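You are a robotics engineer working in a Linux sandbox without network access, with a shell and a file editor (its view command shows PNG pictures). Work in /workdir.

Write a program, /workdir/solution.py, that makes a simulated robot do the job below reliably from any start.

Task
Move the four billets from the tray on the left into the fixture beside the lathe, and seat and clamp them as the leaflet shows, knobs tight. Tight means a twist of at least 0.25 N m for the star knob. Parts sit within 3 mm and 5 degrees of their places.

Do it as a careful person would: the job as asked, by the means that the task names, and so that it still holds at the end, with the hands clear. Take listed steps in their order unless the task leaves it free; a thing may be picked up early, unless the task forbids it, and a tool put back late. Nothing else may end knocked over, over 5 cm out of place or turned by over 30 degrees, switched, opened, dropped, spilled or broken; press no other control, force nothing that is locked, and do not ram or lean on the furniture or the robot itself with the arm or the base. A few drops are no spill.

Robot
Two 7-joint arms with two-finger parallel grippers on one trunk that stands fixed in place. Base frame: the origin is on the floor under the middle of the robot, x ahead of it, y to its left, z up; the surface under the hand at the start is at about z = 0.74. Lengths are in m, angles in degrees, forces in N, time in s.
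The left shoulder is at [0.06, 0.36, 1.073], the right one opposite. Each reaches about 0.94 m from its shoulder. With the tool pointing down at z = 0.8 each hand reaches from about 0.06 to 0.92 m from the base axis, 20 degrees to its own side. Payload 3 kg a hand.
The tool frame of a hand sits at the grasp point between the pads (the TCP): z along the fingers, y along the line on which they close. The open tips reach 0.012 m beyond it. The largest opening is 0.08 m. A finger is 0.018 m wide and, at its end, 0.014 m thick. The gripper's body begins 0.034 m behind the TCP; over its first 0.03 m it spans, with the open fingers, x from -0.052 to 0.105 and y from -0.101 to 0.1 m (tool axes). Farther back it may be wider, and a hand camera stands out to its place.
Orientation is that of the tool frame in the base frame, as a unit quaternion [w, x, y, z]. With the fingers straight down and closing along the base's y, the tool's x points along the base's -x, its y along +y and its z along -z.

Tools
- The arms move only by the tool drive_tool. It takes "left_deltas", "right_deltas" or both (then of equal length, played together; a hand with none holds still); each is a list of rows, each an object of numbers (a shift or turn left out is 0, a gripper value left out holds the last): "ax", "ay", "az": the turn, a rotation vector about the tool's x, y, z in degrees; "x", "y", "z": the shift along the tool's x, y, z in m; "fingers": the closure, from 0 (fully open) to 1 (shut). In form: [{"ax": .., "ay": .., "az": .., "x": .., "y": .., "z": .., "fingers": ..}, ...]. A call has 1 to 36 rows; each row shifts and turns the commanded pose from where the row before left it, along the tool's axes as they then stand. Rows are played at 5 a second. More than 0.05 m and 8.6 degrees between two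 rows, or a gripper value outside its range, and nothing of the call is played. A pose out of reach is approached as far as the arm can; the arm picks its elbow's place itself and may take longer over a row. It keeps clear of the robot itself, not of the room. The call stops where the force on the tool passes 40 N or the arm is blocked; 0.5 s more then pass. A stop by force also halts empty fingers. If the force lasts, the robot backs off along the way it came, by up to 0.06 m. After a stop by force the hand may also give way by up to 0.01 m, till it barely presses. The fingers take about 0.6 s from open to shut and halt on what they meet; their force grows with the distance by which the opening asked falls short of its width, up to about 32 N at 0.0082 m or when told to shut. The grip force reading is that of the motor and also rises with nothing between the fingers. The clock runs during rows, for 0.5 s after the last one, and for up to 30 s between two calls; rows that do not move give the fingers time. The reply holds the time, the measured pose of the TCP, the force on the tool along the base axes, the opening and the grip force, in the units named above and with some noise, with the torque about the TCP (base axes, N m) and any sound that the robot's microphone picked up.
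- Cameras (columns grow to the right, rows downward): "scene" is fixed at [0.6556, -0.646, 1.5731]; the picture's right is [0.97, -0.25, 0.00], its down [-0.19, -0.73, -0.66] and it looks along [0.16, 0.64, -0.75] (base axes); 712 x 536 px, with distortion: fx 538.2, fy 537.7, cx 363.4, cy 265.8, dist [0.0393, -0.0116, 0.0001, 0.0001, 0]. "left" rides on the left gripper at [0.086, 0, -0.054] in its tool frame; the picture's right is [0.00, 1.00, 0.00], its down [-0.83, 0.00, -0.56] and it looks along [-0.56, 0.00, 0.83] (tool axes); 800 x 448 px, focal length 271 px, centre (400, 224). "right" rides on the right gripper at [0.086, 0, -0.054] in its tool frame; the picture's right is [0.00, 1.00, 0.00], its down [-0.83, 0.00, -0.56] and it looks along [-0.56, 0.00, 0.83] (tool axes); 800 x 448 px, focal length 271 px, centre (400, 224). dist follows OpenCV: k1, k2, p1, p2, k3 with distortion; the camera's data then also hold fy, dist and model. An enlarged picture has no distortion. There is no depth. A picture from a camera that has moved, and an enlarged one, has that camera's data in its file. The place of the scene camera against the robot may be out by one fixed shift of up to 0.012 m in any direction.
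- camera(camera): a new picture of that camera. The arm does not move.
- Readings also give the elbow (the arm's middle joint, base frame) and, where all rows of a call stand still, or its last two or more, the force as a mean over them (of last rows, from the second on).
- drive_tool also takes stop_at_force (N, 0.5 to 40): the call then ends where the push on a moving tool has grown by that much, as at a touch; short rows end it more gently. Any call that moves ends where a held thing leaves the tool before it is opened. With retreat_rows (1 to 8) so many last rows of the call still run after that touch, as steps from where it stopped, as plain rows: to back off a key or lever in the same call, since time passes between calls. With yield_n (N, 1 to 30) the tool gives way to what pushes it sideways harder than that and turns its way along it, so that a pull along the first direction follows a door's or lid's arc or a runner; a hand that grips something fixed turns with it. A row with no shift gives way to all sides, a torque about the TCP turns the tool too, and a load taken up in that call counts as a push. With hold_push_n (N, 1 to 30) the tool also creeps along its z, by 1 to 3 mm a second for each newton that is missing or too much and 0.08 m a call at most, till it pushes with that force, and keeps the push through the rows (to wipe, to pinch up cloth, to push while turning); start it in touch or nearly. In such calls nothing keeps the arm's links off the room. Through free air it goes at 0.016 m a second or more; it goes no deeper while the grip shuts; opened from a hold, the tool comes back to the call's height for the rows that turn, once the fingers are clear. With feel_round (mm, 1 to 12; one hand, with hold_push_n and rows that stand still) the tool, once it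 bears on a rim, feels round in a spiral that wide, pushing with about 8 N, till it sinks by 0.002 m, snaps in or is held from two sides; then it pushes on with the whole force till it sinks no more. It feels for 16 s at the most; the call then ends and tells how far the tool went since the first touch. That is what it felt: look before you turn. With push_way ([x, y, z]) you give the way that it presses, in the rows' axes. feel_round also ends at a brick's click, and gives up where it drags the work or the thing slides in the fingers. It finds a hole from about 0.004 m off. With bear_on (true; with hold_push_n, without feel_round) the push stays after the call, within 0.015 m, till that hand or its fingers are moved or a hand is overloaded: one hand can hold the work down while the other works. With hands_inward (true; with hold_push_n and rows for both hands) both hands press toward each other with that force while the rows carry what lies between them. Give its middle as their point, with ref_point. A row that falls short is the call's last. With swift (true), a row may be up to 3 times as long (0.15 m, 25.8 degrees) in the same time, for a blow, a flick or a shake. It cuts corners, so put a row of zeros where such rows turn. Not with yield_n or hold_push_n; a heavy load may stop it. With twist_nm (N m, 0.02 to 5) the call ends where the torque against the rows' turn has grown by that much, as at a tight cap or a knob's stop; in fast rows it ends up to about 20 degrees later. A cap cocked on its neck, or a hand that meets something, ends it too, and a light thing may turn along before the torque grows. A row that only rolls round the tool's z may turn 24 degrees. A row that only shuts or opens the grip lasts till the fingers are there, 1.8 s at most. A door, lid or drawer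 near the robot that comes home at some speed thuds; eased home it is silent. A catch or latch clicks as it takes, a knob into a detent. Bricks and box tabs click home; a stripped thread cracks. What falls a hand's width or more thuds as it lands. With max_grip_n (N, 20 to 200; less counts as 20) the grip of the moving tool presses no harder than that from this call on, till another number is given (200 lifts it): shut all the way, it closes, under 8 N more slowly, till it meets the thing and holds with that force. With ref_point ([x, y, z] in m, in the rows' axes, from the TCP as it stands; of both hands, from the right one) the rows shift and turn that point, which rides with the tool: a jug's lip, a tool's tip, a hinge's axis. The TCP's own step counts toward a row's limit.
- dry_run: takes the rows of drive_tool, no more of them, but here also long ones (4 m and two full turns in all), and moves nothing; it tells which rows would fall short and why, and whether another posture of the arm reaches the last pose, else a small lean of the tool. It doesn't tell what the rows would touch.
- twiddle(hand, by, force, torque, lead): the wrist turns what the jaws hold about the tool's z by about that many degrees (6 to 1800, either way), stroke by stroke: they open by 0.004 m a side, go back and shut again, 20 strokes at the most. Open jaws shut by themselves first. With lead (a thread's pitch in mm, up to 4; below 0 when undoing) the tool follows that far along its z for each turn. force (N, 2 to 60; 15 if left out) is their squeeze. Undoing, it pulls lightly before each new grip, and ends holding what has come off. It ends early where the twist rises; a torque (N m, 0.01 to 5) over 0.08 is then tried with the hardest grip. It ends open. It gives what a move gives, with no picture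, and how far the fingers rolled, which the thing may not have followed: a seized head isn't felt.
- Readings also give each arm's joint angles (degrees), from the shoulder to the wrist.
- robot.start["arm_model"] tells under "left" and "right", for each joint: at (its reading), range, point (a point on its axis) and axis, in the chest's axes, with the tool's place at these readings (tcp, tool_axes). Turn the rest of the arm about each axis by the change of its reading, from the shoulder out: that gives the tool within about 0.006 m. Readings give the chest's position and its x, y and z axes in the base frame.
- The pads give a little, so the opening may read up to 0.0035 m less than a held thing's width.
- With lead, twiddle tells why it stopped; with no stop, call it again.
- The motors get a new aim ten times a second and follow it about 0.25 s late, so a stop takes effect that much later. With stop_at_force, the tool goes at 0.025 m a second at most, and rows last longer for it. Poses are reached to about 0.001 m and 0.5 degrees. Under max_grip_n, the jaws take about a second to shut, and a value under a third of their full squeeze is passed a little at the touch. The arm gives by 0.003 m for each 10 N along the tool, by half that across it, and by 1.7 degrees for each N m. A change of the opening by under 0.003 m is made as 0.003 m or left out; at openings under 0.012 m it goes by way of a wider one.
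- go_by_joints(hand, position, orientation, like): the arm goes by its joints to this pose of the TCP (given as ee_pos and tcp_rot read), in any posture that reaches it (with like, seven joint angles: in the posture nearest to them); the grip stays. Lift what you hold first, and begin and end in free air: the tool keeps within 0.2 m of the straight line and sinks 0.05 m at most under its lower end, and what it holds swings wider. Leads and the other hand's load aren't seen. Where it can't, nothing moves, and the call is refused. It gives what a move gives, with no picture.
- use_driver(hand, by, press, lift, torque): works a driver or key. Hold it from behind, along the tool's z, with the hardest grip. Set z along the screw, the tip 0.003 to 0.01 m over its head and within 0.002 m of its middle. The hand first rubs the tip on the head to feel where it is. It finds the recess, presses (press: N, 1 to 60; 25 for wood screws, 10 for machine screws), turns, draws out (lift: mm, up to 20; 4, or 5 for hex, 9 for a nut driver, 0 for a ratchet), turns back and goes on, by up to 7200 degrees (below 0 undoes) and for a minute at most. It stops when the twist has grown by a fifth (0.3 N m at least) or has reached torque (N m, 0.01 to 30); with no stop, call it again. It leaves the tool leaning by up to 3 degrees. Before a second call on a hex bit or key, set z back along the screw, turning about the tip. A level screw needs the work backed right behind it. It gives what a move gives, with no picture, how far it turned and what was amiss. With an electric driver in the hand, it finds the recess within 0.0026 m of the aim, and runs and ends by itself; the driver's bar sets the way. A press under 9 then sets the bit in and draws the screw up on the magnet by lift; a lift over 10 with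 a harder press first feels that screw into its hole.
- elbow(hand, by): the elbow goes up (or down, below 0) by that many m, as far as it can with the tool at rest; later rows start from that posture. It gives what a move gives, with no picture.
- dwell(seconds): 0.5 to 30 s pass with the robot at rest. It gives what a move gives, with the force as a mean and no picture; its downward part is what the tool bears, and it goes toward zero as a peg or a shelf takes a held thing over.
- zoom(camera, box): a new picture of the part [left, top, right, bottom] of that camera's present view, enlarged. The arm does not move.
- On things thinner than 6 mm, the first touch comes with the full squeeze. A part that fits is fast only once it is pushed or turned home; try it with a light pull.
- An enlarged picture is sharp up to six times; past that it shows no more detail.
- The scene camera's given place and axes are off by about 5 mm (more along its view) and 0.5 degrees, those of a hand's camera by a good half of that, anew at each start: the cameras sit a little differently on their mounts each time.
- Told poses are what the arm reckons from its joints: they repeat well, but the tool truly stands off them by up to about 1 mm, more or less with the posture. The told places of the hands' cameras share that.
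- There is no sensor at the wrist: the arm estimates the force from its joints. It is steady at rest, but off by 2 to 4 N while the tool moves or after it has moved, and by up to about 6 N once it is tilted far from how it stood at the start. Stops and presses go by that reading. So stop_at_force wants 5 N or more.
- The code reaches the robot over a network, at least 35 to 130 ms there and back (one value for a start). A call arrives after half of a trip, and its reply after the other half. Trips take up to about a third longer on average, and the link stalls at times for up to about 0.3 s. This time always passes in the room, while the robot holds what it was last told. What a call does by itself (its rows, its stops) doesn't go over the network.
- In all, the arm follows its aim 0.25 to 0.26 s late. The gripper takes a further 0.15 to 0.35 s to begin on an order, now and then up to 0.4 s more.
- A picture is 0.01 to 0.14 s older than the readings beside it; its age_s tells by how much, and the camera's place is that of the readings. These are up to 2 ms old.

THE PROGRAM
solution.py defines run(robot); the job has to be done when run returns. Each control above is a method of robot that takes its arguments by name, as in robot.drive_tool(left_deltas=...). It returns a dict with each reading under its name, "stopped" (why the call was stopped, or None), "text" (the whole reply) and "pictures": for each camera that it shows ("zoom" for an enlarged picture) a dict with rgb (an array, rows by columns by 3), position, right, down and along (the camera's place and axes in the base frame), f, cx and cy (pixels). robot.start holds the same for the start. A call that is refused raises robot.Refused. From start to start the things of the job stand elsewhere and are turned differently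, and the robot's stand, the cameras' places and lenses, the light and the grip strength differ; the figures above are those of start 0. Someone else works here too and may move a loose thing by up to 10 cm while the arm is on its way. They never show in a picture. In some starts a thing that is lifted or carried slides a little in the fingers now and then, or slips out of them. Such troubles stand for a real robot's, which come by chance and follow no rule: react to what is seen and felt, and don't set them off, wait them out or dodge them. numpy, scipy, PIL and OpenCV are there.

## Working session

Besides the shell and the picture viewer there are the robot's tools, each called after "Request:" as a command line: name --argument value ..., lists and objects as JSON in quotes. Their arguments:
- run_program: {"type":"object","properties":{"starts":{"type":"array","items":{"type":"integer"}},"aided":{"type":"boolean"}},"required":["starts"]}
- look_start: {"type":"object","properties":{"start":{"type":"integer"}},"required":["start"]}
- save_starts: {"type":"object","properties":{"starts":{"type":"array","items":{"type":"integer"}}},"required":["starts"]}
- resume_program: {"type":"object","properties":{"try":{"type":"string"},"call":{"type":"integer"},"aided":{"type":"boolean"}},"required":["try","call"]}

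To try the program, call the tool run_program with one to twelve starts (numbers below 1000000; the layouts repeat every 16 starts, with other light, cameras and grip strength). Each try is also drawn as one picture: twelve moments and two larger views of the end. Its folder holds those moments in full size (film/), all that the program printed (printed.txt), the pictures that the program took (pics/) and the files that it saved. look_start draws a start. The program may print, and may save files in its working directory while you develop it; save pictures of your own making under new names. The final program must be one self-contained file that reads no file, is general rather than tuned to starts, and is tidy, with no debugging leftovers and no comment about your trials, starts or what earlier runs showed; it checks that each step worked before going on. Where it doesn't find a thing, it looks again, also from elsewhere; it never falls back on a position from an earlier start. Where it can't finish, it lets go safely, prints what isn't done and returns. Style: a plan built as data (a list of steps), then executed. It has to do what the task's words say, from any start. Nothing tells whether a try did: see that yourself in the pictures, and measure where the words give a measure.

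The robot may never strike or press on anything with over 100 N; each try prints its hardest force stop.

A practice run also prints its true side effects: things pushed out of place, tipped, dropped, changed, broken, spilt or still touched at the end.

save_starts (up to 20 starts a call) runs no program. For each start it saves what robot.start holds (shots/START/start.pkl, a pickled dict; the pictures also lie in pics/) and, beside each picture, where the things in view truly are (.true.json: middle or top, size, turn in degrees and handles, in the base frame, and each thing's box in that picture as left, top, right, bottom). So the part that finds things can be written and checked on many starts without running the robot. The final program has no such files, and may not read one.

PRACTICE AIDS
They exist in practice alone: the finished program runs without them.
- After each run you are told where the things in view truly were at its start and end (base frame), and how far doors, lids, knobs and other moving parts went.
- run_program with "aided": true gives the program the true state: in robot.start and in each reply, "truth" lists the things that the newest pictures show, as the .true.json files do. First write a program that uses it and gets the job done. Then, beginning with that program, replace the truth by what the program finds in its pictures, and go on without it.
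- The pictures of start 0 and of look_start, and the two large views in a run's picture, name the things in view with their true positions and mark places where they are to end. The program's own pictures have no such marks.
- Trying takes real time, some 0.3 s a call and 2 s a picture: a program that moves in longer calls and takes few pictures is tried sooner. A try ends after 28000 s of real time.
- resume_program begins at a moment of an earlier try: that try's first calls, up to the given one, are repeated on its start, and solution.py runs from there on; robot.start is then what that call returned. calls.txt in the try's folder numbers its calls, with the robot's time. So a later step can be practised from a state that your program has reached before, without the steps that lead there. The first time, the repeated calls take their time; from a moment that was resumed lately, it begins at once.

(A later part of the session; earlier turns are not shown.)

Request:
run_program --starts '[16]' --aided true

```text
start 16: the program crashed; ended at 289 s after 147 calls; force stops 0; side effects: none; picture: runs/013_start16/film.png
truly, at the start (base frame, m): black seat bush middle [0.667, 0.09, 0.754], turned -76.0 degrees; long aluminium billet middle [0.754, 0.39, 0.781], turned -77.0 degrees; black seat bush middle [0.815, 0.157, 0.754], turned -118.0 degrees; long aluminium billet middle [0.858, 0.326, 0.781], turned -77.0 degrees; strap clamp middle [0.82, -0.298, 0.759], turned -77.0 degrees; bronze seat bush middle [0.721, 0.197, 0.754], turned -86.0 degrees; short brass billet middle [0.774, 0.306, 0.775], turned -77.0 degrees; bronze seat bush middle [0.917, 0.168, 0.754], turned -96.0 degrees; short brass billet middle [0.838, 0.41, 0.775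], turned -77.0 degrees; strap clamp middle [0.836, -0.367, 0.759], turned -77.0 degrees; star knob middle [0.63, -0.232, 0.753], turned -57.0 degrees; star knob middle [0.765, -0.219, 0.753], turned -89.0 degrees; blue billet tray middle [0.806, 0.358, 0.75], turned -77.0 degrees; strap rest middle [0.828, -0.333, 0.748], turned -77.0 degrees
truly, at the end (base frame, m): black seat bush middle [0.733, 0.0, 0.766], turned -56.0 degrees; long aluminium billet middle [0.733, 0.0, 0.789], turned -77.0 degrees; black seat bush middle [0.828, 0.0, 0.766], turned -108.0 degrees; long aluminium billet middle [0.828, 0.0, 0.789], turned -77.0 degrees; strap clamp middle [0.78, -0.001, 0.83], turned -90.0 degrees; bronze seat bush middle [0.828, -0.1, 0.766], turned -122.0 degrees; short brass billet middle [0.828, -0.1, 0.782], turned -112.0 degrees; bronze seat bush middle [0.732, -0.1, 0.766], turned -101.0 degrees; short brass billet middle [0.732, -0.1, 0.782], turned -97.0 degrees; strap clamp middle [0.836, -0.367, 0.759], turned -77.0 degrees; star knob middle [0.63, -0.232, 0.753], turned -57.0 degrees; star knob middle [0.765, -0.219, 0.753], turned -89.0 degrees; billet fixture leaflet middle [1.126, 0.07, 0.873], turned -83.0 degrees; strap rest middle [0.828, -0.333, 0.748], turned -77.0 degrees; blue billet tray middle [0.806, 0.358, 0.75], turned -77.0 degrees
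.1  8.  -0. ] w 0.0508 F [3.2, -2.6, 2.7] t 130.7 
  truth [([0.828, -0.1, 0.766], [0.752, 0.78], 0)]
long aluminium billet (0.858, 0.326) -> (0.828, 0)
  slack 0.06158855492749171
  truth [([0.829, 0.0, 0.825], 0, -77.0)]
  slack 0.008390524152500967
  in: [828.2  -0.4 818.5] [-0.1 18.1 -0.2] w 0.0354 F [-2.3, -0.2, 1.1] t 158.8 
  truth [([0.828, 0.0, 0.789], [0.751, 0.826], 0)]
long aluminium billet (0.754, 0.39) -> (0.732, 0)
  slack 0.11007330274856308
  truth [([0.733, 0.0, 0.825], 0, -77.0)]
  slack 0.04319401128008704
  in: [732.2   0.  819.1] [ 0.2  0.2 -0.1] w 0.0354 F [-0.8, 1.3, -0.7] t 183.7 
  truth [([0.733, 0.0, 0.789], [0.751, 0.826], 0)]
short brass billet (0.774, 0.306) -> (0.66, 0.1)
  slack 0.08750194079127616
  truth [([0.66, 0.1, 0.779], 0, -77.0)]
  slack 0.14874844191834935
  in: [660.4  99.8 794.4] [ 0.2 -0.1  0. ] w 0.0295 F [-2.4, 1.5, -0.5] t 204.9 
  truth [([0.66, 0.1, 0.771], [0.74, 0.802], 0)]
short brass billet (0.838, 0.41) -> (0.732, -0.1)
  slack 0.050427904335578866
  truth [([0.732, -0.1, 0.819], 0, -97.0)]
  slack 0.016000285910285017
  in: [732.  -99.8 805.3] [-19.7   8.    0. ] w 0.0295 F [-2.4, 1.3, -1.3] t 232.6 
  truth [([0.732, -0.1, 0.782], [0.751, 0.813], 0)]
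short brass billet (0.66, 0.1) -> (0.828, -0.1)
  slack 0.073334203409819
  truth [([0.828, -0.1, 0.818], 0, -112.0)]
  slack 0.01894491696957168
  in: [ 828.9 -100.1  806.3] [-0.5  7.9  0. ] w 0.0298 F [-0.1, 1.5, -2.2] t 262.8 
  truth [([0.828, -0.1, 0.782], [0.751, 0.813], 0)]
strap clamp (0.82, -0.298) -> (0.78, 0)
  slack 0.06218696781092148
  truth [([0.781, 0.0, 0.864], 0, -90.0)]
  slack 0.02583304148040122
  in: [780.3   0.6 840.1] [ 0.1  8.1 -0. ] w 0.024 F [-5.5, -2.9, 3.6] t 285.6 
Traceback (most recent call last):
  File "solution.py", line 282, in run
    carry(robot,R,'strap clamp',(.82,-.298),.770,8,13,(.78,0),.846,.84,0)
    ~~~~~^^^^^^^^^^^^^^^^^^^^^^^^^^^^^^^^^^^^^^^^^^^^^^^^^^^^^^^^^^^^^^^^
  File "solution.py", line 259, in carry
    arm.travel([raised(arm.pose,0.9-arm.pose[2,3])],0.08)
    ~~~~~~~~~~^^^^^^^^^^^^^^^^^^^^^^^^^^^^^^^^^^^^^^^^^^^
  File "solution.py", line 205, in travel
    raise Trouble(f"the {self.name} arm did not get there: {stopped}")
<run_path>.Trouble: the right arm did not get there: fell short
```

```bash
cd /workdir && ls && cat src/a_core.py src/c_arm.py
```

```text
pics
runs
shots
solution.py
src
start0
tmp
import itertools
from dataclasses import dataclass, field

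import cv2
import numpy as np
from scipy.optimize import least_squares
from scipy.spatial.transform import Rotation


# ---------------------------------------------------------------- frames

def frame(position=(0, 0, 0), heading=0.0, tilt=0.0, roll=0.0):
    """A pose as a 4 x 4 matrix. A positive tilt swings the frame's underside ahead."""
    pose = np.eye(4)
    pose[:3, :3] = Rotation.from_euler("ZYX", [heading, -tilt, roll], degrees=True).as_matrix()
    pose[:3, 3] = position
    return pose


def angles(pose):
    """Heading, tilt and roll of a pose."""
    return Rotation.from_matrix(pose[:3, :3]).as_euler("ZYX", degrees=True) * [1, -1, 1]


def nudge(step):
    """The small motion given by three shifts and a rotation vector."""
    pose = np.eye(4)
    pose[:3, :3] = Rotation.from_rotvec(step[3:6]).as_matrix()
    pose[:3, 3] = step[:3]
    return pose


def shifted(pose, shift):
    moved = pose.copy()
    moved[:3, 3] += shift
    return moved


def raised(pose, by):
    return shifted(pose, (0, 0, by))


def apply(pose, points):
    return np.asarray(points) @ pose[:3, :3].T + pose[:3, 3]


def inverse(pose):
    return np.linalg.inv(pose)


def apart(a, b):
    """Level distance between two poses."""
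    return float(np.linalg.norm(a[:2, 3] - b[:2, 3]))


def lean(pose):
    """Degrees by which a pose is off upright."""
    return float(np.degrees(np.arccos(np.clip(pose[2, 2], -1, 1))))


def wrapped(angle, period=360.0):
    return (angle + period / 2) % period - period / 2


def ring(radius, z=0.0, count=24):
    turn = np.arange(count) * 2 * np.pi / count
    return np.c_[radius * np.cos(turn), radius * np.sin(turn), np.full(count, z)]


def grid(length, width, z, spacing):
    xs = np.linspace(-length / 2, length / 2, int(length / spacing) + 2)
    ys = np.linspace(-width / 2, width / 2, int(width / spacing) + 2)
    return np.array([(x, y, z) for x in xs for y in ys])


class Trouble(Exception):
    """An attempt did not work; the scene has to be looked at again."""


# ---------------------------------------------------------------- arms
# Hand poses use the tool frame turned over: z runs up the wrist and the camera looks along x.

FLIP = np.diag([-1.0, 1.0, -1.0, 1.0])
OPENING = 0.08
WRIST_BACK, WRIST_ASIDE, ARM_LENGTH = 0.207, 0.088, 0.7193

HAND_BOXES = [  # x, y and z ranges
    ((-0.0185, 0.0185), (-0.103, 0.103), (0.035, 0.115)),  # body
    ((-0.032, 0.032), (-0.032, 0.032), (0.094, 0.115)),  # flange
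    ((-0.060, 0.060), (-0.085, 0.085), (0.112, 0.200)),  # last link
    ((0.018, 0.053), (-0.017, 0.017), (0.046, 0.084)),  # box opposite the camera
    ((-0.060, -0.030), (-0.007, 0.007), (0.079, 0.102)),  # camera stalk
    ((-0.090, -0.060), (-0.007, 0.007), (0.068, 0.092)),
    ((-0.112, -0.075), (-0.014, 0.014), (0.049, 0.085)),  # camera
]
FINGER_BOXES = [  # y counts outward from the pad's face
    ((-0.0095, 0.0095), (0.000, 0.015), (-0.0108, 0.009)),
    ((-0.0105, 0.0105), (0.004, 0.022), (0.009, 0.018)),
    ((-0.0110, 0.0110), (0.008, 0.027), (0.018, 0.036)),
]


def finger_boxes(opening):
    return [(x, sorted(side * (opening / 2 + edge) for edge in y), z)
            for x, y, z in FINGER_BOXES for side in (1, -1)]


def box_corners(boxes):
    return np.array([list(itertools.product(*box)) for box in boxes])


def box_distance(boxes, pose, spheres):
    """Least distance between boxes, given in a pose, and spheres (x, y, z, radius)."""
    boxes = np.asarray(boxes)
    local = (spheres[:, :3] - pose[:3, 3]) @ pose[:3, :3]
    outside = np.maximum(np.maximum(boxes[:, :, 0] - local[:, None], local[:, None] - boxes[:, :, 1]), 0)
    return float((np.sqrt((outside ** 2).sum(2).min(1)) - spheres[:, 3]).min(initial=1.0))


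class Arm:
    """Moves one arm through absolute hand poses."""

    def __init__(self, robot, name):
        self.robot, self.name = robot, name
        self.side = 1 if name == "left" else -1
        self.reading = robot.start
        self.model = robot.start["arm_model"][name]
        self.chest = np.array(robot.start["chest position"])
        self.shoulder = self.chest + self.model["point"][1]
        self.pose = self.measured()
        self.rest = frame(self.shoulder + (0.42, 0.08 * self.side, -0.03))

    def read(self, what):
        return self.reading[f"{self.name}_{what}"]

    def measured(self):
        w, x, y, z = self.read("tcp_rot")
        pose = np.eye(4)
        pose[:3, :3] = Rotation.from_quat([x, y, z, w]).as_matrix()
        pose[:3, 3] = self.read("ee_pos")
        return pose @ FLIP

    def wrist(self, pose):
        """Where the wrist is when the arm reaches for a pose as directly as it can."""
        up = pose[:3, 2]
        behind = pose[:3, 3] + WRIST_BACK * up
        aside = behind - self.shoulder
        aside -= (aside @ up) * up
        return behind - WRIST_ASIDE * aside / np.linalg.norm(aside)

    def slack(self, pose):
        """The reach that is left at a pose."""
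        return ARM_LENGTH - np.linalg.norm(self.wrist(pose) - self.shoulder)

    def twist(self, pose):
        """Degrees between the last joint at this pose and the middle of its range."""
        ahead = pose[:3, 3] - self.shoulder
        middle = np.degrees(np.arctan2(ahead[1], ahead[0])) + self.side * np.mean(self.model["range"][6])
        return wrapped(angles(pose)[0] - middle)

    def line(self, start, goal, shift, turn=8.0):
        """Poses from start to goal, so far apart at most, turning the way that the wrist allows."""
        first, last = angles(start), angles(goal)
        swing = self.twist(goal) - self.twist(start)
        last[0] = first[0] + swing + wrapped(last[0] - first[0] - swing)
        way = goal[:3, 3] - start[:3, 3]
        count = int(np.ceil(max(np.linalg.norm(way) / shift, np.linalg.norm(last - first) / turn, 1e-6)))
        return [frame(start[:3, 3] + way * k / count, *(first + (last - first) * k / count))
                for k in range(1, count + 1)]

    def rows(self, poses):
        rows = []
        for before, after in zip([self.pose] + poses, poses):
            step = FLIP @ inverse(before) @ after @ FLIP
            turn = Rotation.from_matrix(step[:3, :3]).as_rotvec(degrees=True)
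            rows.append(dict(zip(("x", "y", "z", "ax", "ay", "az"), map(float, [*step[:3, 3], *turn]))))
        return rows

    def drive(self, rows, **options):
        self.reading = self.robot.drive_tool(**{f"{self.name}_deltas": rows}, **options)
        return self.reading["stopped"]

    def follow(self, poses, **options):
        """Plays the poses; tells why the arm stopped short, if it did."""
        for first in range(0, len(poses), 36):
            batch = poses[first:first + 36]
            stopped = self.drive(self.rows(batch), **options)
            reached = self.measured()
            if stopped or np.linalg.norm(reached[:3, 3] - batch[-1][:3, 3]) > 0.005:
                self.pose = reached
                return stopped or "fell short"
            self.pose = batch[-1]
        return None

    def travel(self, corners, speed):
        """Goes through free air from corner to corner, easing off at each."""
        poses, before = [], self.pose
        for corner in corners:
            if not np.allclose(before, corner, atol=1e-5):
                leg = self.line(before, corner, speed / 5)
                poses += leg[:-1] + self.line(([before] + leg)[-2], corner, speed / 10, 4.0) + [corner]
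                before = corner
        stopped = self.follow(poses)
        if stopped:
            raise Trouble(f"the {self.name} arm did not get there: {stopped}")

    def settle(self, goal):
        """Takes up a nearby pose as exactly as the arm can."""
        for _ in range(3):
            self.travel([goal], 0.02)
            miss = inverse(self.pose) @ self.measured()
            turn = Rotation.from_matrix(miss[:3, :3]).as_rotvec()
            if np.linalg.norm(miss[:3, 3]) < 0.0005 and np.linalg.norm(turn) < np.radians(0.35):
                return
            self.pose = self.pose @ nudge(0.7 * np.r_[miss[:3, 3], turn])

    def feel(self, goal, force):
        """Goes slowly toward a pose until it meets this force; tells whether it did."""
        return self.follow(self.line(self.pose, goal, 0.004), stop_at_force=force) is not None

    def set_fingers(self, opening):
        closure = float(np.clip(1 - opening / OPENING, 0, 1))
        self.drive([{"fingers": closure}, {"fingers": closure}])
        return self.read("grip_width")
```

```bash
cd /workdir && cat tmp/exp5.py tmp/exp_base.py && tail -30 runs/013_start16/printed.txt
```

```text
import numpy as np; np.set_printoptions(suppress=True,linewidth=200)
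import pickle
KINDS={ # length,width,height,grip depth
 'black seat bush':(.052,.052,.028,0.0),'bronze seat bush':(.052,.052,.028,0.0),
 'long aluminium billet':(.036,.036,.075,.008),'short brass billet':(.03,.03,.062,.008),
 'strap clamp':(.128,.024,.021,.005),'star knob':(.04,.037,.027,.006)}
LOG=[]
def snap(robot,arm,tag,box=None):
    r=robot.camera(camera=arm.name) if box is None else robot.zoom(camera=arm.name,box=box)
    p=list(r['pictures'].values())[0]
    LOG.append(dict(tag=tag,hand=arm.name,pic=p,pose=arm.measured(),truth=r.get('truth'),width=arm.read('grip_width'),q=arm.read('joint angles')))
    return r.get('truth')
def show(arm,tag):
    if tag not in('in',): return
    m=arm.measured(); print(f"  {tag}: {np.round(m[:3,3]*1000,1)} {np.round(angles(m),1)} w {arm.read('grip_width')} F {arm.read('contact_force')} t {arm.reading['time']} {(arm.reading['stopped'] or '')[:18]}")
def hop(arm,goal,z,speed=0.2):
    a=raised(arm.pose,max(0,z-arm.pose[2,3])); b=raised(goal,max(0,z-goal[2,3]))
    arm.travel([a,b,goal],speed)
def carry(robot,arm,name,xy,top,tilt,h0,to,entry,seated,h1,force=25):
    L,W,H,depth=KINDS[name]; print(name,xy,'->',to)
    g=frame((*xy,top-depth),h0,tilt)
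    arm.set_fingers(W+0.016)
    hop(arm,raised(g,0.05),0.91); snap(robot,arm,'pre '+name)
    print('  slack',arm.slack(g)); arm.feel(g,10); show(arm,'down')
    arm.set_fingers(0); show(arm,'grip')
    hover=frame((*to,entry+H+0.008-depth),h1,tilt)
    hop(arm,hover,0.87+H,0.12); arm.settle(hover); show(arm,'hover')
    t=snap(robot,arm,'held '+name,[200,224,600,448])
    print('  truth',[(x['centre'],x['tilt'],x['yaw']) for x in t if x['name']==name and abs(x['centre'][0]-to[0])+abs(x['centre'][1]-to[1])<.03])
    goal=frame((*to,seated-depth),h1,tilt); print('  slack',arm.slack(goal))
    arm.feel(goal,force); show(arm,'in')
    if name=='star knob': return
    arm.set_fingers(W+0.008); show(arm,'open')
    arm.travel([raised(arm.pose,0.9-arm.pose[2,3])],0.08)
    t=snap(robot,arm,'after '+name)
    print('  truth',[(x['centre'],x['foot_top_z'],x['tilt']) for x in t if x['name']==name and abs(x['centre'][0]-to[0])+abs(x['centre'][1]-to[1])<.03])
def run(robot):
    L,R=Arm(robot,'left'),Arm(robot,'right')
    try:
        for arm in (R,L):
            arm.travel([frame((.72,.25*arm.side,1.02),0,-10)],0.2); snap(robot,arm,'survey')
        R.travel([R.rest],0.2)
        carry(robot,L,'black seat bush',(.815,.157),.768,19,-10,(.828,0),.770,.786,0)
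        carry(robot,L,'black seat bush',(.667,.09),.768,12,-20,(.732,0),.770,.781,0)
        L.travel([frame((.72,.2,.95),165,-30)],0.2)
        carry(robot,L,'bronze seat bush',(.917,.168),.768,-34,167,(.732,-.1),.770,.784,160)
        hop(L,L.rest,0.95)
        carry(robot,R,'bronze seat bush',(.721,.197),.768,24,35,(.66,.1),.740,.768,35)
        carry(robot,R,'bronze seat bush',(.66,.1),.768,8,35,(.828,-.1),.770,.781,0)
        hop(R,R.rest,0.95)
        carry(robot,L,'long aluminium billet',(.858,.326),.819,18,0,(.828,0),.780,.8265,0)
        carry(robot,L,'long aluminium billet',(.754,.39),.819,0,0,(.732,0),.780,.8265,0)
        carry(robot,L,'short brass billet',(.774,.306),.806,0,0,(.66,.1),.740,.802,0)
        carry(robot,L,'short brass billet',(.838,.41),.806,8,0,(.732,-.1),.780,.8135,-20)
        hop(L,L.rest,0.95)
        carry(robot,R,'short brass billet',(.66,.1),.802,8,35,(.828,-.1),.780,.8135,0)
        carry(robot,R,'strap clamp',(.82,-.298),.770,8,13,(.78,0),.846,.84,0)
        carry(robot,R,'strap clamp',(.836,-.367),.770,0,13,(.78,-.1),.834,.827,0)
        carry(robot,R,'star knob',(.63,-.232),.767,0,3,(.78,-.1),.841,.85,0,6)
    finally:
        pickle.dump(LOG,open('log.pkl','wb'))
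import numpy as np; np.set_printoptions(suppress=True,linewidth=200)
import pickle
KINDS={ # length,width,height,grip depth
 'black seat bush':(.052,.052,.028,0.0),'bronze seat bush':(.052,.052,.028,0.0),
 'long aluminium billet':(.036,.036,.075,.008),'short brass billet':(.03,.03,.062,.008),
 'strap clamp':(.128,.024,.021,.005),'star knob':(.04,.037,.027,.006)}
LOG=[]
def snap(robot,arm,tag,box=None):
    r=robot.camera(camera=arm.name) if box is None else robot.zoom(camera=arm.name,box=box)
    p=list(r['pictures'].values())[0]
    LOG.append(dict(tag=tag,hand=arm.name,pic=p,pose=arm.measured(),truth=r.get('truth'),width=arm.read('grip_width'),q=arm.read('joint angles')))
    return r.get('truth')
def show(arm,tag):
    m=arm.measured(); print(f"  {tag}: {np.round(m[:3,3]*1000,1)} {np.round(angles(m),1)} w {arm.read('grip_width')} F {arm.read('contact_force')} M {arm.read('moment')} q {arm.read('joint angles')} t {arm.reading['time']} {(arm.reading['stopped'] or '')[:60]}")
def hop(arm,goal,z,speed=0.2):
    a=raised(arm.pose,max(0,z-arm.pose[2,3])); b=raised(goal,max(0,z-goal[2,3]))
    arm.travel([a,b,goal],speed)
  slack 0.050427904335578866
  truth [([0.732, -0.1, 0.819], 0, -97.0)]
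  slack 0.016000285910285017
  in: [732.  -99.8 805.3] [-19.7   8.    0. ] w 0.0295 F [-2.4, 1.3, -1.3] t 232.6 
  truth [([0.732, -0.1, 0.782], [0.751, 0.813], 0)]
short brass billet (0.66, 0.1) -> (0.828, -0.1)
  slack 0.073334203409819
  truth [([0.828, -0.1, 0.818], 0, -112.0)]
  slack 0.01894491696957168
  in: [ 828.9 -100.1  806.3] [-0.5  7.9  0. ] w 0.0298 F [-0.1, 1.5, -2.2] t 262.8 
  truth [([0.828, -0.1, 0.782], [0.751, 0.813], 0)]
strap clamp (0.82, -0.298) -> (0.78, 0)
  slack 0.06218696781092148
  truth [([0.781, 0.0, 0.864], 0, -90.0)]
  slack 0.02583304148040122
  in: [780.3   0.6 840.1] [ 0.1  8.1 -0. ] w 0.024 F [-5.5, -2.9, 3.6] t 285.6 
Traceback (most recent call last):
  File "solution.py", line 282, in run
    carry(robot,R,'strap clamp',(.82,-.298),.770,8,13,(.78,0),.846,.84,0)
    ~~~~~^^^^^^^^^^^^^^^^^^^^^^^^^^^^^^^^^^^^^^^^^^^^^^^^^^^^^^^^^^^^^^^^
  File "solution.py", line 259, in carry
    arm.travel([raised(arm.pose,0.9-arm.pose[2,3])],0.08)
    ~~~~~~~~~~^^^^^^^^^^^^^^^^^^^^^^^^^^^^^^^^^^^^^^^^^^^
  File "solution.py", line 205, in travel
    raise Trouble(f"the {self.name} arm did not get there: {stopped}")
<run_path>.Trouble: the right arm did not get there: fell short
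```

```bash
cd /workdir && cat tmp/fit.py && ls tmp runs
```

```text
import pickle,numpy as np,cv2
from scipy.spatial.transform import Rotation as Rot
from scipy.optimize import least_squares
from scipy.ndimage import map_coordinates
def cam(p,corr=np.zeros(6)):
    R=np.array([p['right'],p['down'],p['along']]).T
    u,_,vt=np.linalg.svd(R); R=u@vt
    return np.array(p['position'])+R@corr[:3], R@Rot.from_rotvec(corr[3:6]).as_matrix()
def proj(p,X,corr=np.zeros(6)):
    c,R=cam(p,corr); d=(X-c)@R
    f=p['f']*(1+(corr[6] if len(corr)>6 else 0))
    return np.stack([p['cx']-.5+f*d[:,0]/d[:,2],p['cy']-.5+f*d[:,1]/d[:,2]],1)
def circ(c,r,n=40):
    a=np.arange(n)*2*np.pi/n
    return np.c_[c[0]+r*np.cos(a),c[1]+r*np.sin(a),np.full(n,c[2])],np.c_[-np.sin(a),np.cos(a),0*a]
def seg(a,b,n=20):
    a=np.array(a,float);b=np.array(b,float);t=(np.arange(n)[:,None]+.5)/n*0.9+0.05
    return a+t*(b-a),np.tile((b-a)/np.linalg.norm(b-a),(n,1))
def cat(L): return np.vstack([l[0] for l in L]),np.vstack([l[1] for l in L])
def fixture(g):
    hx,hy,px,py,pr,sx,sy,sr,t0,t1,tw=g
    L=[]
    for a in(-1,1):
        L+=[seg((a*hx,-hy+.01,0),(a*hx,hy-.01,0)),seg((-hx+.01,a*hy,0),(hx-.01,a*hy,0)),seg((t0,a*tw,0),(t1,0,0),8)]
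        for b in(-1,1): L+=[circ((a*px,b*py,0),pr),circ((a*sx,b*sy,0),sr,16)]
    L+=[seg((t0,-tw,0),(t0,tw,0),8)]
    return cat(L)
def search(p,uv,n,rng):
    im=p.setdefault('sm',cv2.GaussianBlur(np.sqrt(p['rgb'].astype(np.float32)+4),(0,0),0.8))
    s=np.arange(-rng,rng+.01,.5)
    q=uv[:,None]+s[None,:,None]*n[:,None]
    pr=cv2.remap(im,q[...,0].astype(np.float32),q[...,1].astype(np.float32),cv2.INTER_LINEAR,borderMode=cv2.BORDER_REPLICATE)
    g=np.linalg.norm(pr[:,2:]-pr[:,:-2],axis=2); s=s[1:-1]
    k=np.clip(g.argmax(1),1,len(s)-2); i=np.arange(len(k))
    a,b,c=g[i,k-1],g[i,k],g[i,k+1]
    off=s[k]+.5*np.clip(.5*(a-c)/(a-2*b+c-1e-9),-1,1)
    ok=(b>0.25)&(b>=a)&(b>=c)&(uv[:,0]>3)&(uv[:,0]<796)&(uv[:,1]>3)&(uv[:,1]<444)
    return uv+off[:,None]*n,ok
def fit(pics,model,x,ranges,prior=None,free=None):
    x=np.array(x,float); free=np.arange(len(x)) if free is None else np.array(free)
    for rng in ranges:
        M=[]
        for i,p in enumerate(pics):
            X,T,corr=model(x,i); uv=proj(p,X,corr); t=proj(p,X+1e-4*T,corr)-uv
            n=t[:,::-1]*[1,-1]/np.linalg.norm(t,axis=1)[:,None]
            q,ok=search(p,uv,n,rng); M.append((q,n,ok))
        def f(y):
            z=x.copy(); z[free]=y; r=[]
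            for i,(p,(q,n,ok)) in enumerate(zip(pics,M)):
                X,T,corr=model(z,i); r.append((((proj(p,X,corr)-q)*n).sum(1))[ok])
            if prior: r.append(prior(z))
            return np.concatenate(r)
        r=least_squares(f,x[free],loss='cauchy',f_scale=max(.5,rng/6),x_scale=1e-3,max_nfev=15); x[free]=r.x
    print('med res',np.median(np.abs(r.fun)),len(r.fun))
    return x
def draw(p,X,corr):
    im=(255*(p['rgb']/255.)**0.7).astype(np.uint8).copy()
    for u,v in proj(p,X,corr): cv2.circle(im,(int(round(u)),int(round(v))),1,(0,255,0),-1)
    return im
def place(X,T,q):
    R=Rot.from_euler('z',q[3]).as_matrix()
    return X@R.T+q[:3],T@R.T
if __name__=='__main__':
    np.set_printoptions(precision=2,suppress=True,linewidth=160)
    V=pickle.load(open('runs/005_start0/views.pkl','rb'))
    res={}
    for hand,ids in (('right',range(7)),('left',range(12,18))):
        pics=[V[i][1] for i in ids]
        def model(x,i): return (*place(*fixture(x[11:]),x[:4]),x[4:11])
        x=np.r_[.778,-.05,.77,0,np.zeros(7),.088,.105,.048,.05,.0225,.022,.092,.0062,-.083,-.063,.011]
        x=fit(pics,model,x,[16,12,8],free=range(10),prior=lambda z:z[4:10]*100)
        x=fit(pics,model,x,[8,5,4,3,3],free=list(range(10))+list(range(11,22)))
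        print(hand,x[:4]*1000,x[4:11]*1000,x[11:]*1000)
        x2=fit(pics,model,x,[3,3])
        print(hand,x2[:4]*1000,x2[4:11]*1000,x2[11:]*1000)
        for i,p in enumerate(pics):
            y=fit([p],model,x,[3],free=[0,1,2,3]); print('  view',i,(y[:4]-x[:4])*1000)
        res[hand]=x
        if hand=='right': cv2.imwrite('tmp/a.png',np.vstack([draw(pics[i],*model(x,i)[::2]) for i in (1,3)])[:,:,::-1])
    pickle.dump(res,open('tmp/cal0.pkl','wb'))
runs:
002_start0
003_start0
004_start0
005_start0
006_start0
007_start0
008_start0
009_start0
010_start0
011_start0
012_start0
012_start1
012_start2
012_start3
012_start4
012_start5
013_start16

tmp:
a.png
b.png
base0.py
cal0.pkl
exp1.py
exp2.py
exp3.py
exp4.py
exp5.py
exp_base.py
fit.py
fit2.py
h.py
kin.py
m0.png
m1.png
m2.png
m3.png
o.png
ortho.py
```

```bash
cd /workdir && ls runs/013_start16 runs/013_start16/film && tail -8 runs/013_start16/calls.txt | cut -c1-600
```

```text
runs/013_start16:
calls.txt
film
film.png
log.pkl
pics
printed.txt
solution.py

runs/013_start16/film:
00_0s.png
01_21s.png
02_42s.png
03_64s.png
04_87s.png
05_105s.png
06_119s.png
07_145s.png
08_180s.png
09_214s.png
10_258s.png
11_289s.png
140 275.6 s drive_tool
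141 281.3 s drive_tool
142 282.3 s drive_tool
143 283.2 s drive_tool
144 283.3 s zoom
145 285.6 s drive_tool
146 287.4 s drive_tool
147 289.2 s drive_tool
```

```bash
cd /workdir && cat > tmp/exp6.py <<'EOF'
def run(robot):
    print({k:v for k,v in robot.start.items() if k not in('pictures','arm_model','truth')})
    r=robot.dry_run(right_deltas=[{'z':-0.02}]*3)
    print(r['text'])
    r=robot.drive_tool(right_deltas=[{'z':-0.015,'x':0.002}]*4)
    print(r['text'])
    r=robot.camera(camera='right')
    print(r.get('truth'))
EOF
cp tmp/exp6.py solution.py
```

```text
(no output)
```

Request:
resume_program --try "013_start16" --call 147 --aided true

```text
start 16: the program ran to its end; ended at 291 s after 3 calls; force stops 0; side effects: none; picture: runs/014_start16/film.png
truly, at the start (base frame, m): black seat bush middle [0.667, 0.09, 0.754], turned -76.0 degrees; long aluminium billet middle [0.754, 0.39, 0.781], turned -77.0 degrees; black seat bush middle [0.815, 0.157, 0.754], turned -118.0 degrees; long aluminium billet middle [0.858, 0.326, 0.781], turned -77.0 degrees; strap clamp middle [0.82, -0.298, 0.759], turned -77.0 degrees; bronze seat bush middle [0.721, 0.197, 0.754], turned -86.0 degrees; short brass billet middle [0.774, 0.306, 0.775], turned -77.0 degrees; bronze seat bush middle [0.917, 0.168, 0.754], turned -96.0 degrees; short brass billet middle [0.838, 0.41, 0.775], turned -77.0 degrees; strap clamp middle [0.836, -0.367, 0.759], turned -77.0 degrees; star knob middle [0.63, -0.232, 0.753], turned -57.0 degrees; star knob middle [0.765, -0.219, 0.753], turned -89.0 degrees; blue billet tray middle [0.806, 0.358, 0.75], turned -77.0 degrees; strap rest middle [0.828, -0.333, 0.748], turned -77.0 degrees
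truly, at the end (base frame, m): black seat bush middle [0.733, 0.0, 0.766], turned -56.0 degrees; long aluminium billet middle [0.733, 0.0, 0.789], turned -77.0 degrees; black seat bush middle [0.828, 0.0, 0.766], turned -108.0 degrees; long aluminium billet middle [0.828, 0.0, 0.789], turned -77.0 degrees; strap clamp middle [0.78, -0.001, 0.83], turned -90.0 degrees; bronze seat bush middle [0.828, -0.1, 0.766], turned -122.0 degrees; short brass billet middle [0.828, -0.1, 0.782], turned -112.0 degrees; bronze seat bush middle [0.732, -0.1, 0.766], turned -101.0 degrees; short brass billet middle [0.732, -0.1, 0.782], turned -97.0 degrees; strap clamp middle [0.836, -0.367, 0.759], turned -77.0 degrees; star knob middle [0.63, -0.232, 0.753], turned -57.0 degrees; star knob middle [0.765, -0.219, 0.753], turned -89.0 degrees; billet fixture leaflet middle [1.126, 0.07, 0.873], turned -83.0 degrees; strap rest middle [0.828, -0.333, 0.748], turned -77.0 degrees; blue billet tray middle [0.806, 0.358, 0.75], turned -77.0 degrees
h: 0.0319
right_grasp_force: 0.0
right_joint angles: [25.2, 48.8, 4.1, 64.1, -8.0, 60.2, 31.2]
right_elbow: [0.3221, -0.2301, 1.219]
right joints allow a turn about the tool's z of: [100.0, -250.0]
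chest position: [0.0, 0.0, 1.0729]
chest axes: [[1.0, 0.0, -0.0001], [0.0, 1.0, 0.0], [0.0001, 0.0, 1.0]]
[{'name': 'black seat bush', 'centre': [0.733, 0.0, 0.766], 'size': [0.052, 0.052, 0.028], 'yaw': -56.0, 'tilt': 0, 'foot_top_z': [0.752, 0.78]}, {'name': 'long aluminium billet', 'centre': [0.733, 0.0, 0.789], 'size': [0.036, 0.036, 0.075], 'yaw': -77.0, 'tilt': 0, 'foot_top_z': [0.751, 0.826]}, {'name': 'black seat bush', 'centre': [0.828, 0.0, 0.766], 'size': [0.052, 0.052, 0.028], 'yaw': -108.0, 'tilt': 0, 'foot_top_z': [0.752, 0.78]}, {'name': 'long aluminium billet', 'centre': [0.828, 0.0, 0.789], 'size': [0.036, 0.036, 0.075], 'yaw': -77.0, 'tilt': 0, 'foot_top_z': [0.751, 0.826]}, {'name': 'strap clamp', 'centre': [0.78, -0.001, 0.83], 'size': [0.024, 0.128, 0.021], 'yaw': -90.0, 'tilt': 0, 'foot_top_z': [0.82, 0.841]}, {'name': 'bronze seat bush', 'centre': [0.828, -0.1, 0.766], 'size': [0.052, 0.052, 0.028], 'yaw': -122.0, 'tilt': 0, 'foot_top_z': [0.752, 0.78]}, {'name': 'short brass billet', 'centre': [0.828, -0.1, 0.782], 'size': [0.03, 0.03, 0.062], 'yaw': -112.0, 'tilt': 0, 'foot_top_z': [0.751, 0.813]}, {'name': 'bronze seat bush', 'centre': [0.732, -0.1, 0.766], 'size': [0.052, 0.052, 0.028], 'yaw': -101.0, 'tilt': 0, 'foot_top_z': [0.752, 0.78]}, {'name': 'short brass billet', 'centre': [0.732, -0.1, 0.782], 'size': [0.03, 0.03, 0.062], 'yaw': -97.0, 'tilt': 0, 'foot_top_z': [0.751, 0.813]}, {'name': 'strap clamp', 'centre': [0.836, -0.367, 0.759], 'size': [0.024, 0.128, 0.021], 'yaw': -77.0, 'tilt': 0, 'foot_top_z': [0.749, 0.77]}, {'name': 'star knob', 'centre': [0.63, -0.232, 0.753], 'size': [0.039, 0.039, 0.027], 'yaw': -57.0, 'tilt': 0, 'foot_top_z': [0.74, 0.767]}, {'name': 'star knob', 'centre': [0.765, -0.219, 0.753], 'size': [0.039, 0.039,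 0.027], 'yaw': -89.0, 'tilt': 0, 'foot_top_z': [0.74, 0.767]}, {'name': 'billet fixture leaflet', 'centre': [1.126, 0.07, 0.873], 'size': [0.42, 0.193, 0.265], 'yaw': -83.0, 'tilt': 0, 'foot_top_z': [0.74, 1.005]}, {'name': 'strap rest', 'centre': [0.828, -0.333, 0.748], 'size': [0.124, 0.058, 0.016], 'yaw': -77.0, 'tilt': 0, 'foot_top_z': [0.74, 0.756]}, {'name': 'blue billet tray', 'centre': [0.806, 0.358, 0.75], 'size': [0.19, 0.19, 0.02], 'yaw': -77.0, 'tilt': 0, 'foot_top_z': [0.74, 0.76]}]
```

```bash
cd /workdir && cut -c1-1500 runs/014_start16/printed.txt | head -30
```

```text
{'stopped': None, 'text': "time: 289.2\nleft_ee_pos: [0.4789, 0.4387, 1.043]\nleft_tcp_rot: [-0.004, -0.001, 1.0, -0.001]\nleft_contact_force: [-1.4, 0.9, -0.3]\nleft_moment: [0.01, -0.24, -0.02]\nleft_grip_width: 0.0375\nleft_grasp_force: 0.0\nleft_joint angles: [1.1, -19.2, -11.3, 143.1, -4.4, 56.3, -7.0]\nleft_elbow: [0.0328, 0.377, 1.3978]\nright_ee_pos: [0.7808, 0.0005, 0.8946]\nright_tcp_rot: [0.071, -0.001, 0.998, 0.0]\nright_contact_force: [-0.9, 0.5, -0.4]\nright_moment: [-0.11, -0.16, 0.07]\nright_grip_width: 0.0319\nright_grasp_force: 0.0\nright_joint angles: [25.0, 57.0, 3.9, 58.0, -8.2, 58.0, 30.8]\nright_elbow: [0.3379, -0.2241, 1.176]\nright joints allow a turn about the tool's z of: [100.0, -250.0]\nchest position: [-0.0002, 0.0, 1.0729]\nchest axes: [[1.0, 0.0, 0.0001], [0.0, 1.0, 0.0], [-0.0001, 0.0, 1.0]]", 'time': 289.2, 'left_ee_pos': [0.4789, 0.4387, 1.043], 'left_tcp_rot': [-0.004, -0.001, 1.0, -0.001], 'left_contact_force': [-1.4, 0.9, -0.3], 'left_moment': [0.01, -0.24, -0.02], 'left_grip_width': 0.0375, 'left_grasp_force': 0.0, 'left_joint angles': [1.1, -19.2, -11.3, 143.1, -4.4, 56.3, -7.0], 'left_elbow': [0.0328, 0.377, 1.3978], 'right_ee_pos': [0.7808, 0.0005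, 0.8946], 'right_tcp_rot': [0.071, -0.001, 0.998, 0.0], 'right_contact_force': [-0.9, 0.5, -0.4], 'right_moment': [-0.11, -0.16, 0.07], 'right_grip_width': 0.0319, 'right_grasp_force': 0.0, 'right_joint angles': [25.0, 57.0, 3.9, 58.0, -8.2, 58.0, 30.8], 'right_elbow': [0.3379, -0.2241, 1.17
every row is in reach
time: 290.6
left_ee_pos: [0.4791, 0.4388, 1.0429]
left_tcp_rot: [-0.004, -0.001, 1.0, -0.001]
left_contact_force: [-0.8, 0.8, -0.7]
left_moment: [0.05, -0.11, -0.01]
left_grip_width: 0.0375
left_grasp_force: 0.2
left_joint angles: [1.1, -19.2, -11.3, 143.1, -4.4, 56.3, -7.0]
left_elbow: [0.0328, 0.377, 1.3978]
right_ee_pos: [0.7644, -0.0003, 0.9522]
right_tcp_rot: [0.071, -0.001, 0.998, -0.001]
right_contact_force: [0.1, -0.7, -2.0]
right_moment: [-0.04, -0.09, 0.18]
right_grip_width: 0.0319
right_grasp_force: 0.0
right_joint angles: [25.2, 48.8, 4.1, 64.1, -8.0, 60.2, 31.2]
right_elbow: [0.3221, -0.2301, 1.219]
right joints allow a turn about the tool's z of: [100.0, -250.0]
chest position: [0.0, 0.0, 1.0729]
chest axes: [[1.0, 0.0, -0.0001], [0.0, 1.0, 0.0], [0.0001, 0.0, 1.0]]
[{'name': 'black seat bush', 'centre': [0.733, 0.0, 0.766], 'size': [0.052, 0.052, 0.028], 'yaw': -56.0, 'tilt': 0, 'foot_top_z': [0.752, 0.78]}, {'name': 'long aluminium billet', 'centre': [0.733, 0.0, 0.789], 'size': [0.036, 0.036, 0.075], 'yaw': -77.0, 'tilt': 0, 'foot_top_z': [0.751, 0.826]}, {'name': 'black seat bush', 'centre': [0.828, 0.0, 0.766], 'size': [0.052, 0.052, 0.028], 'yaw': -108.0, 'tilt': 0, 'foot_top_z': [0.752, 0.78]}, {'name': 'long aluminium billet', 'centre': [0.828, 0.0, 0.789], 'size': [0.036, 0.036, 0.075], 'yaw': -77.0, 'tilt': 0, 'foot_top_z': [0.751, 0.826]}, {'name': 'strap clamp', 'centre': [0.78, -0.001, 0.83], 'size': [0.024, 0.128, 0.021], 'yaw': -90.0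, 'tilt': 0, 'foot_top_z': [0.82, 0.841]}, {'name': 'bronze seat bush', 'centre': [0.828, -0.1, 0.766], 'size': [0.052, 0.052, 0.028], 'yaw': -122.0, 'tilt': 0, 'foot_top_z': [0.752, 0.78]}, {'name': 'short brass billet', 'centre': [0.828, -0.1, 0.782], 'size': [0.03, 0.03, 0.062], 'yaw': -112.0, 'tilt': 0, 'foot_top_z': [0.751, 0.813]}, {'name': 'bronze seat bush', 'centre': [0.732, -0.1, 0.766], 'size': [0.052, 0.052, 0.028], 'yaw': -101.0, 'tilt': 0, 'foot_top_z': [0.752, 0.78]}, {'name': 'short brass billet', 'centre': [0.732, -0.1, 0.782], 'size': [0.03, 0.03, 0.062], 'yaw': -97.0, 'tilt': 0, 'foot_top_z': [0.751, 0.813]}, {'name': 'strap clamp', 'centre': [0.836, -0.367, 0.759], 'size': [0.024, 0.128, 0.021], 'yaw': -77.0, 'tilt': 0, 'foot_top_z': [0.749, 0.77]}, {'name': 'star knob', 'ce
```

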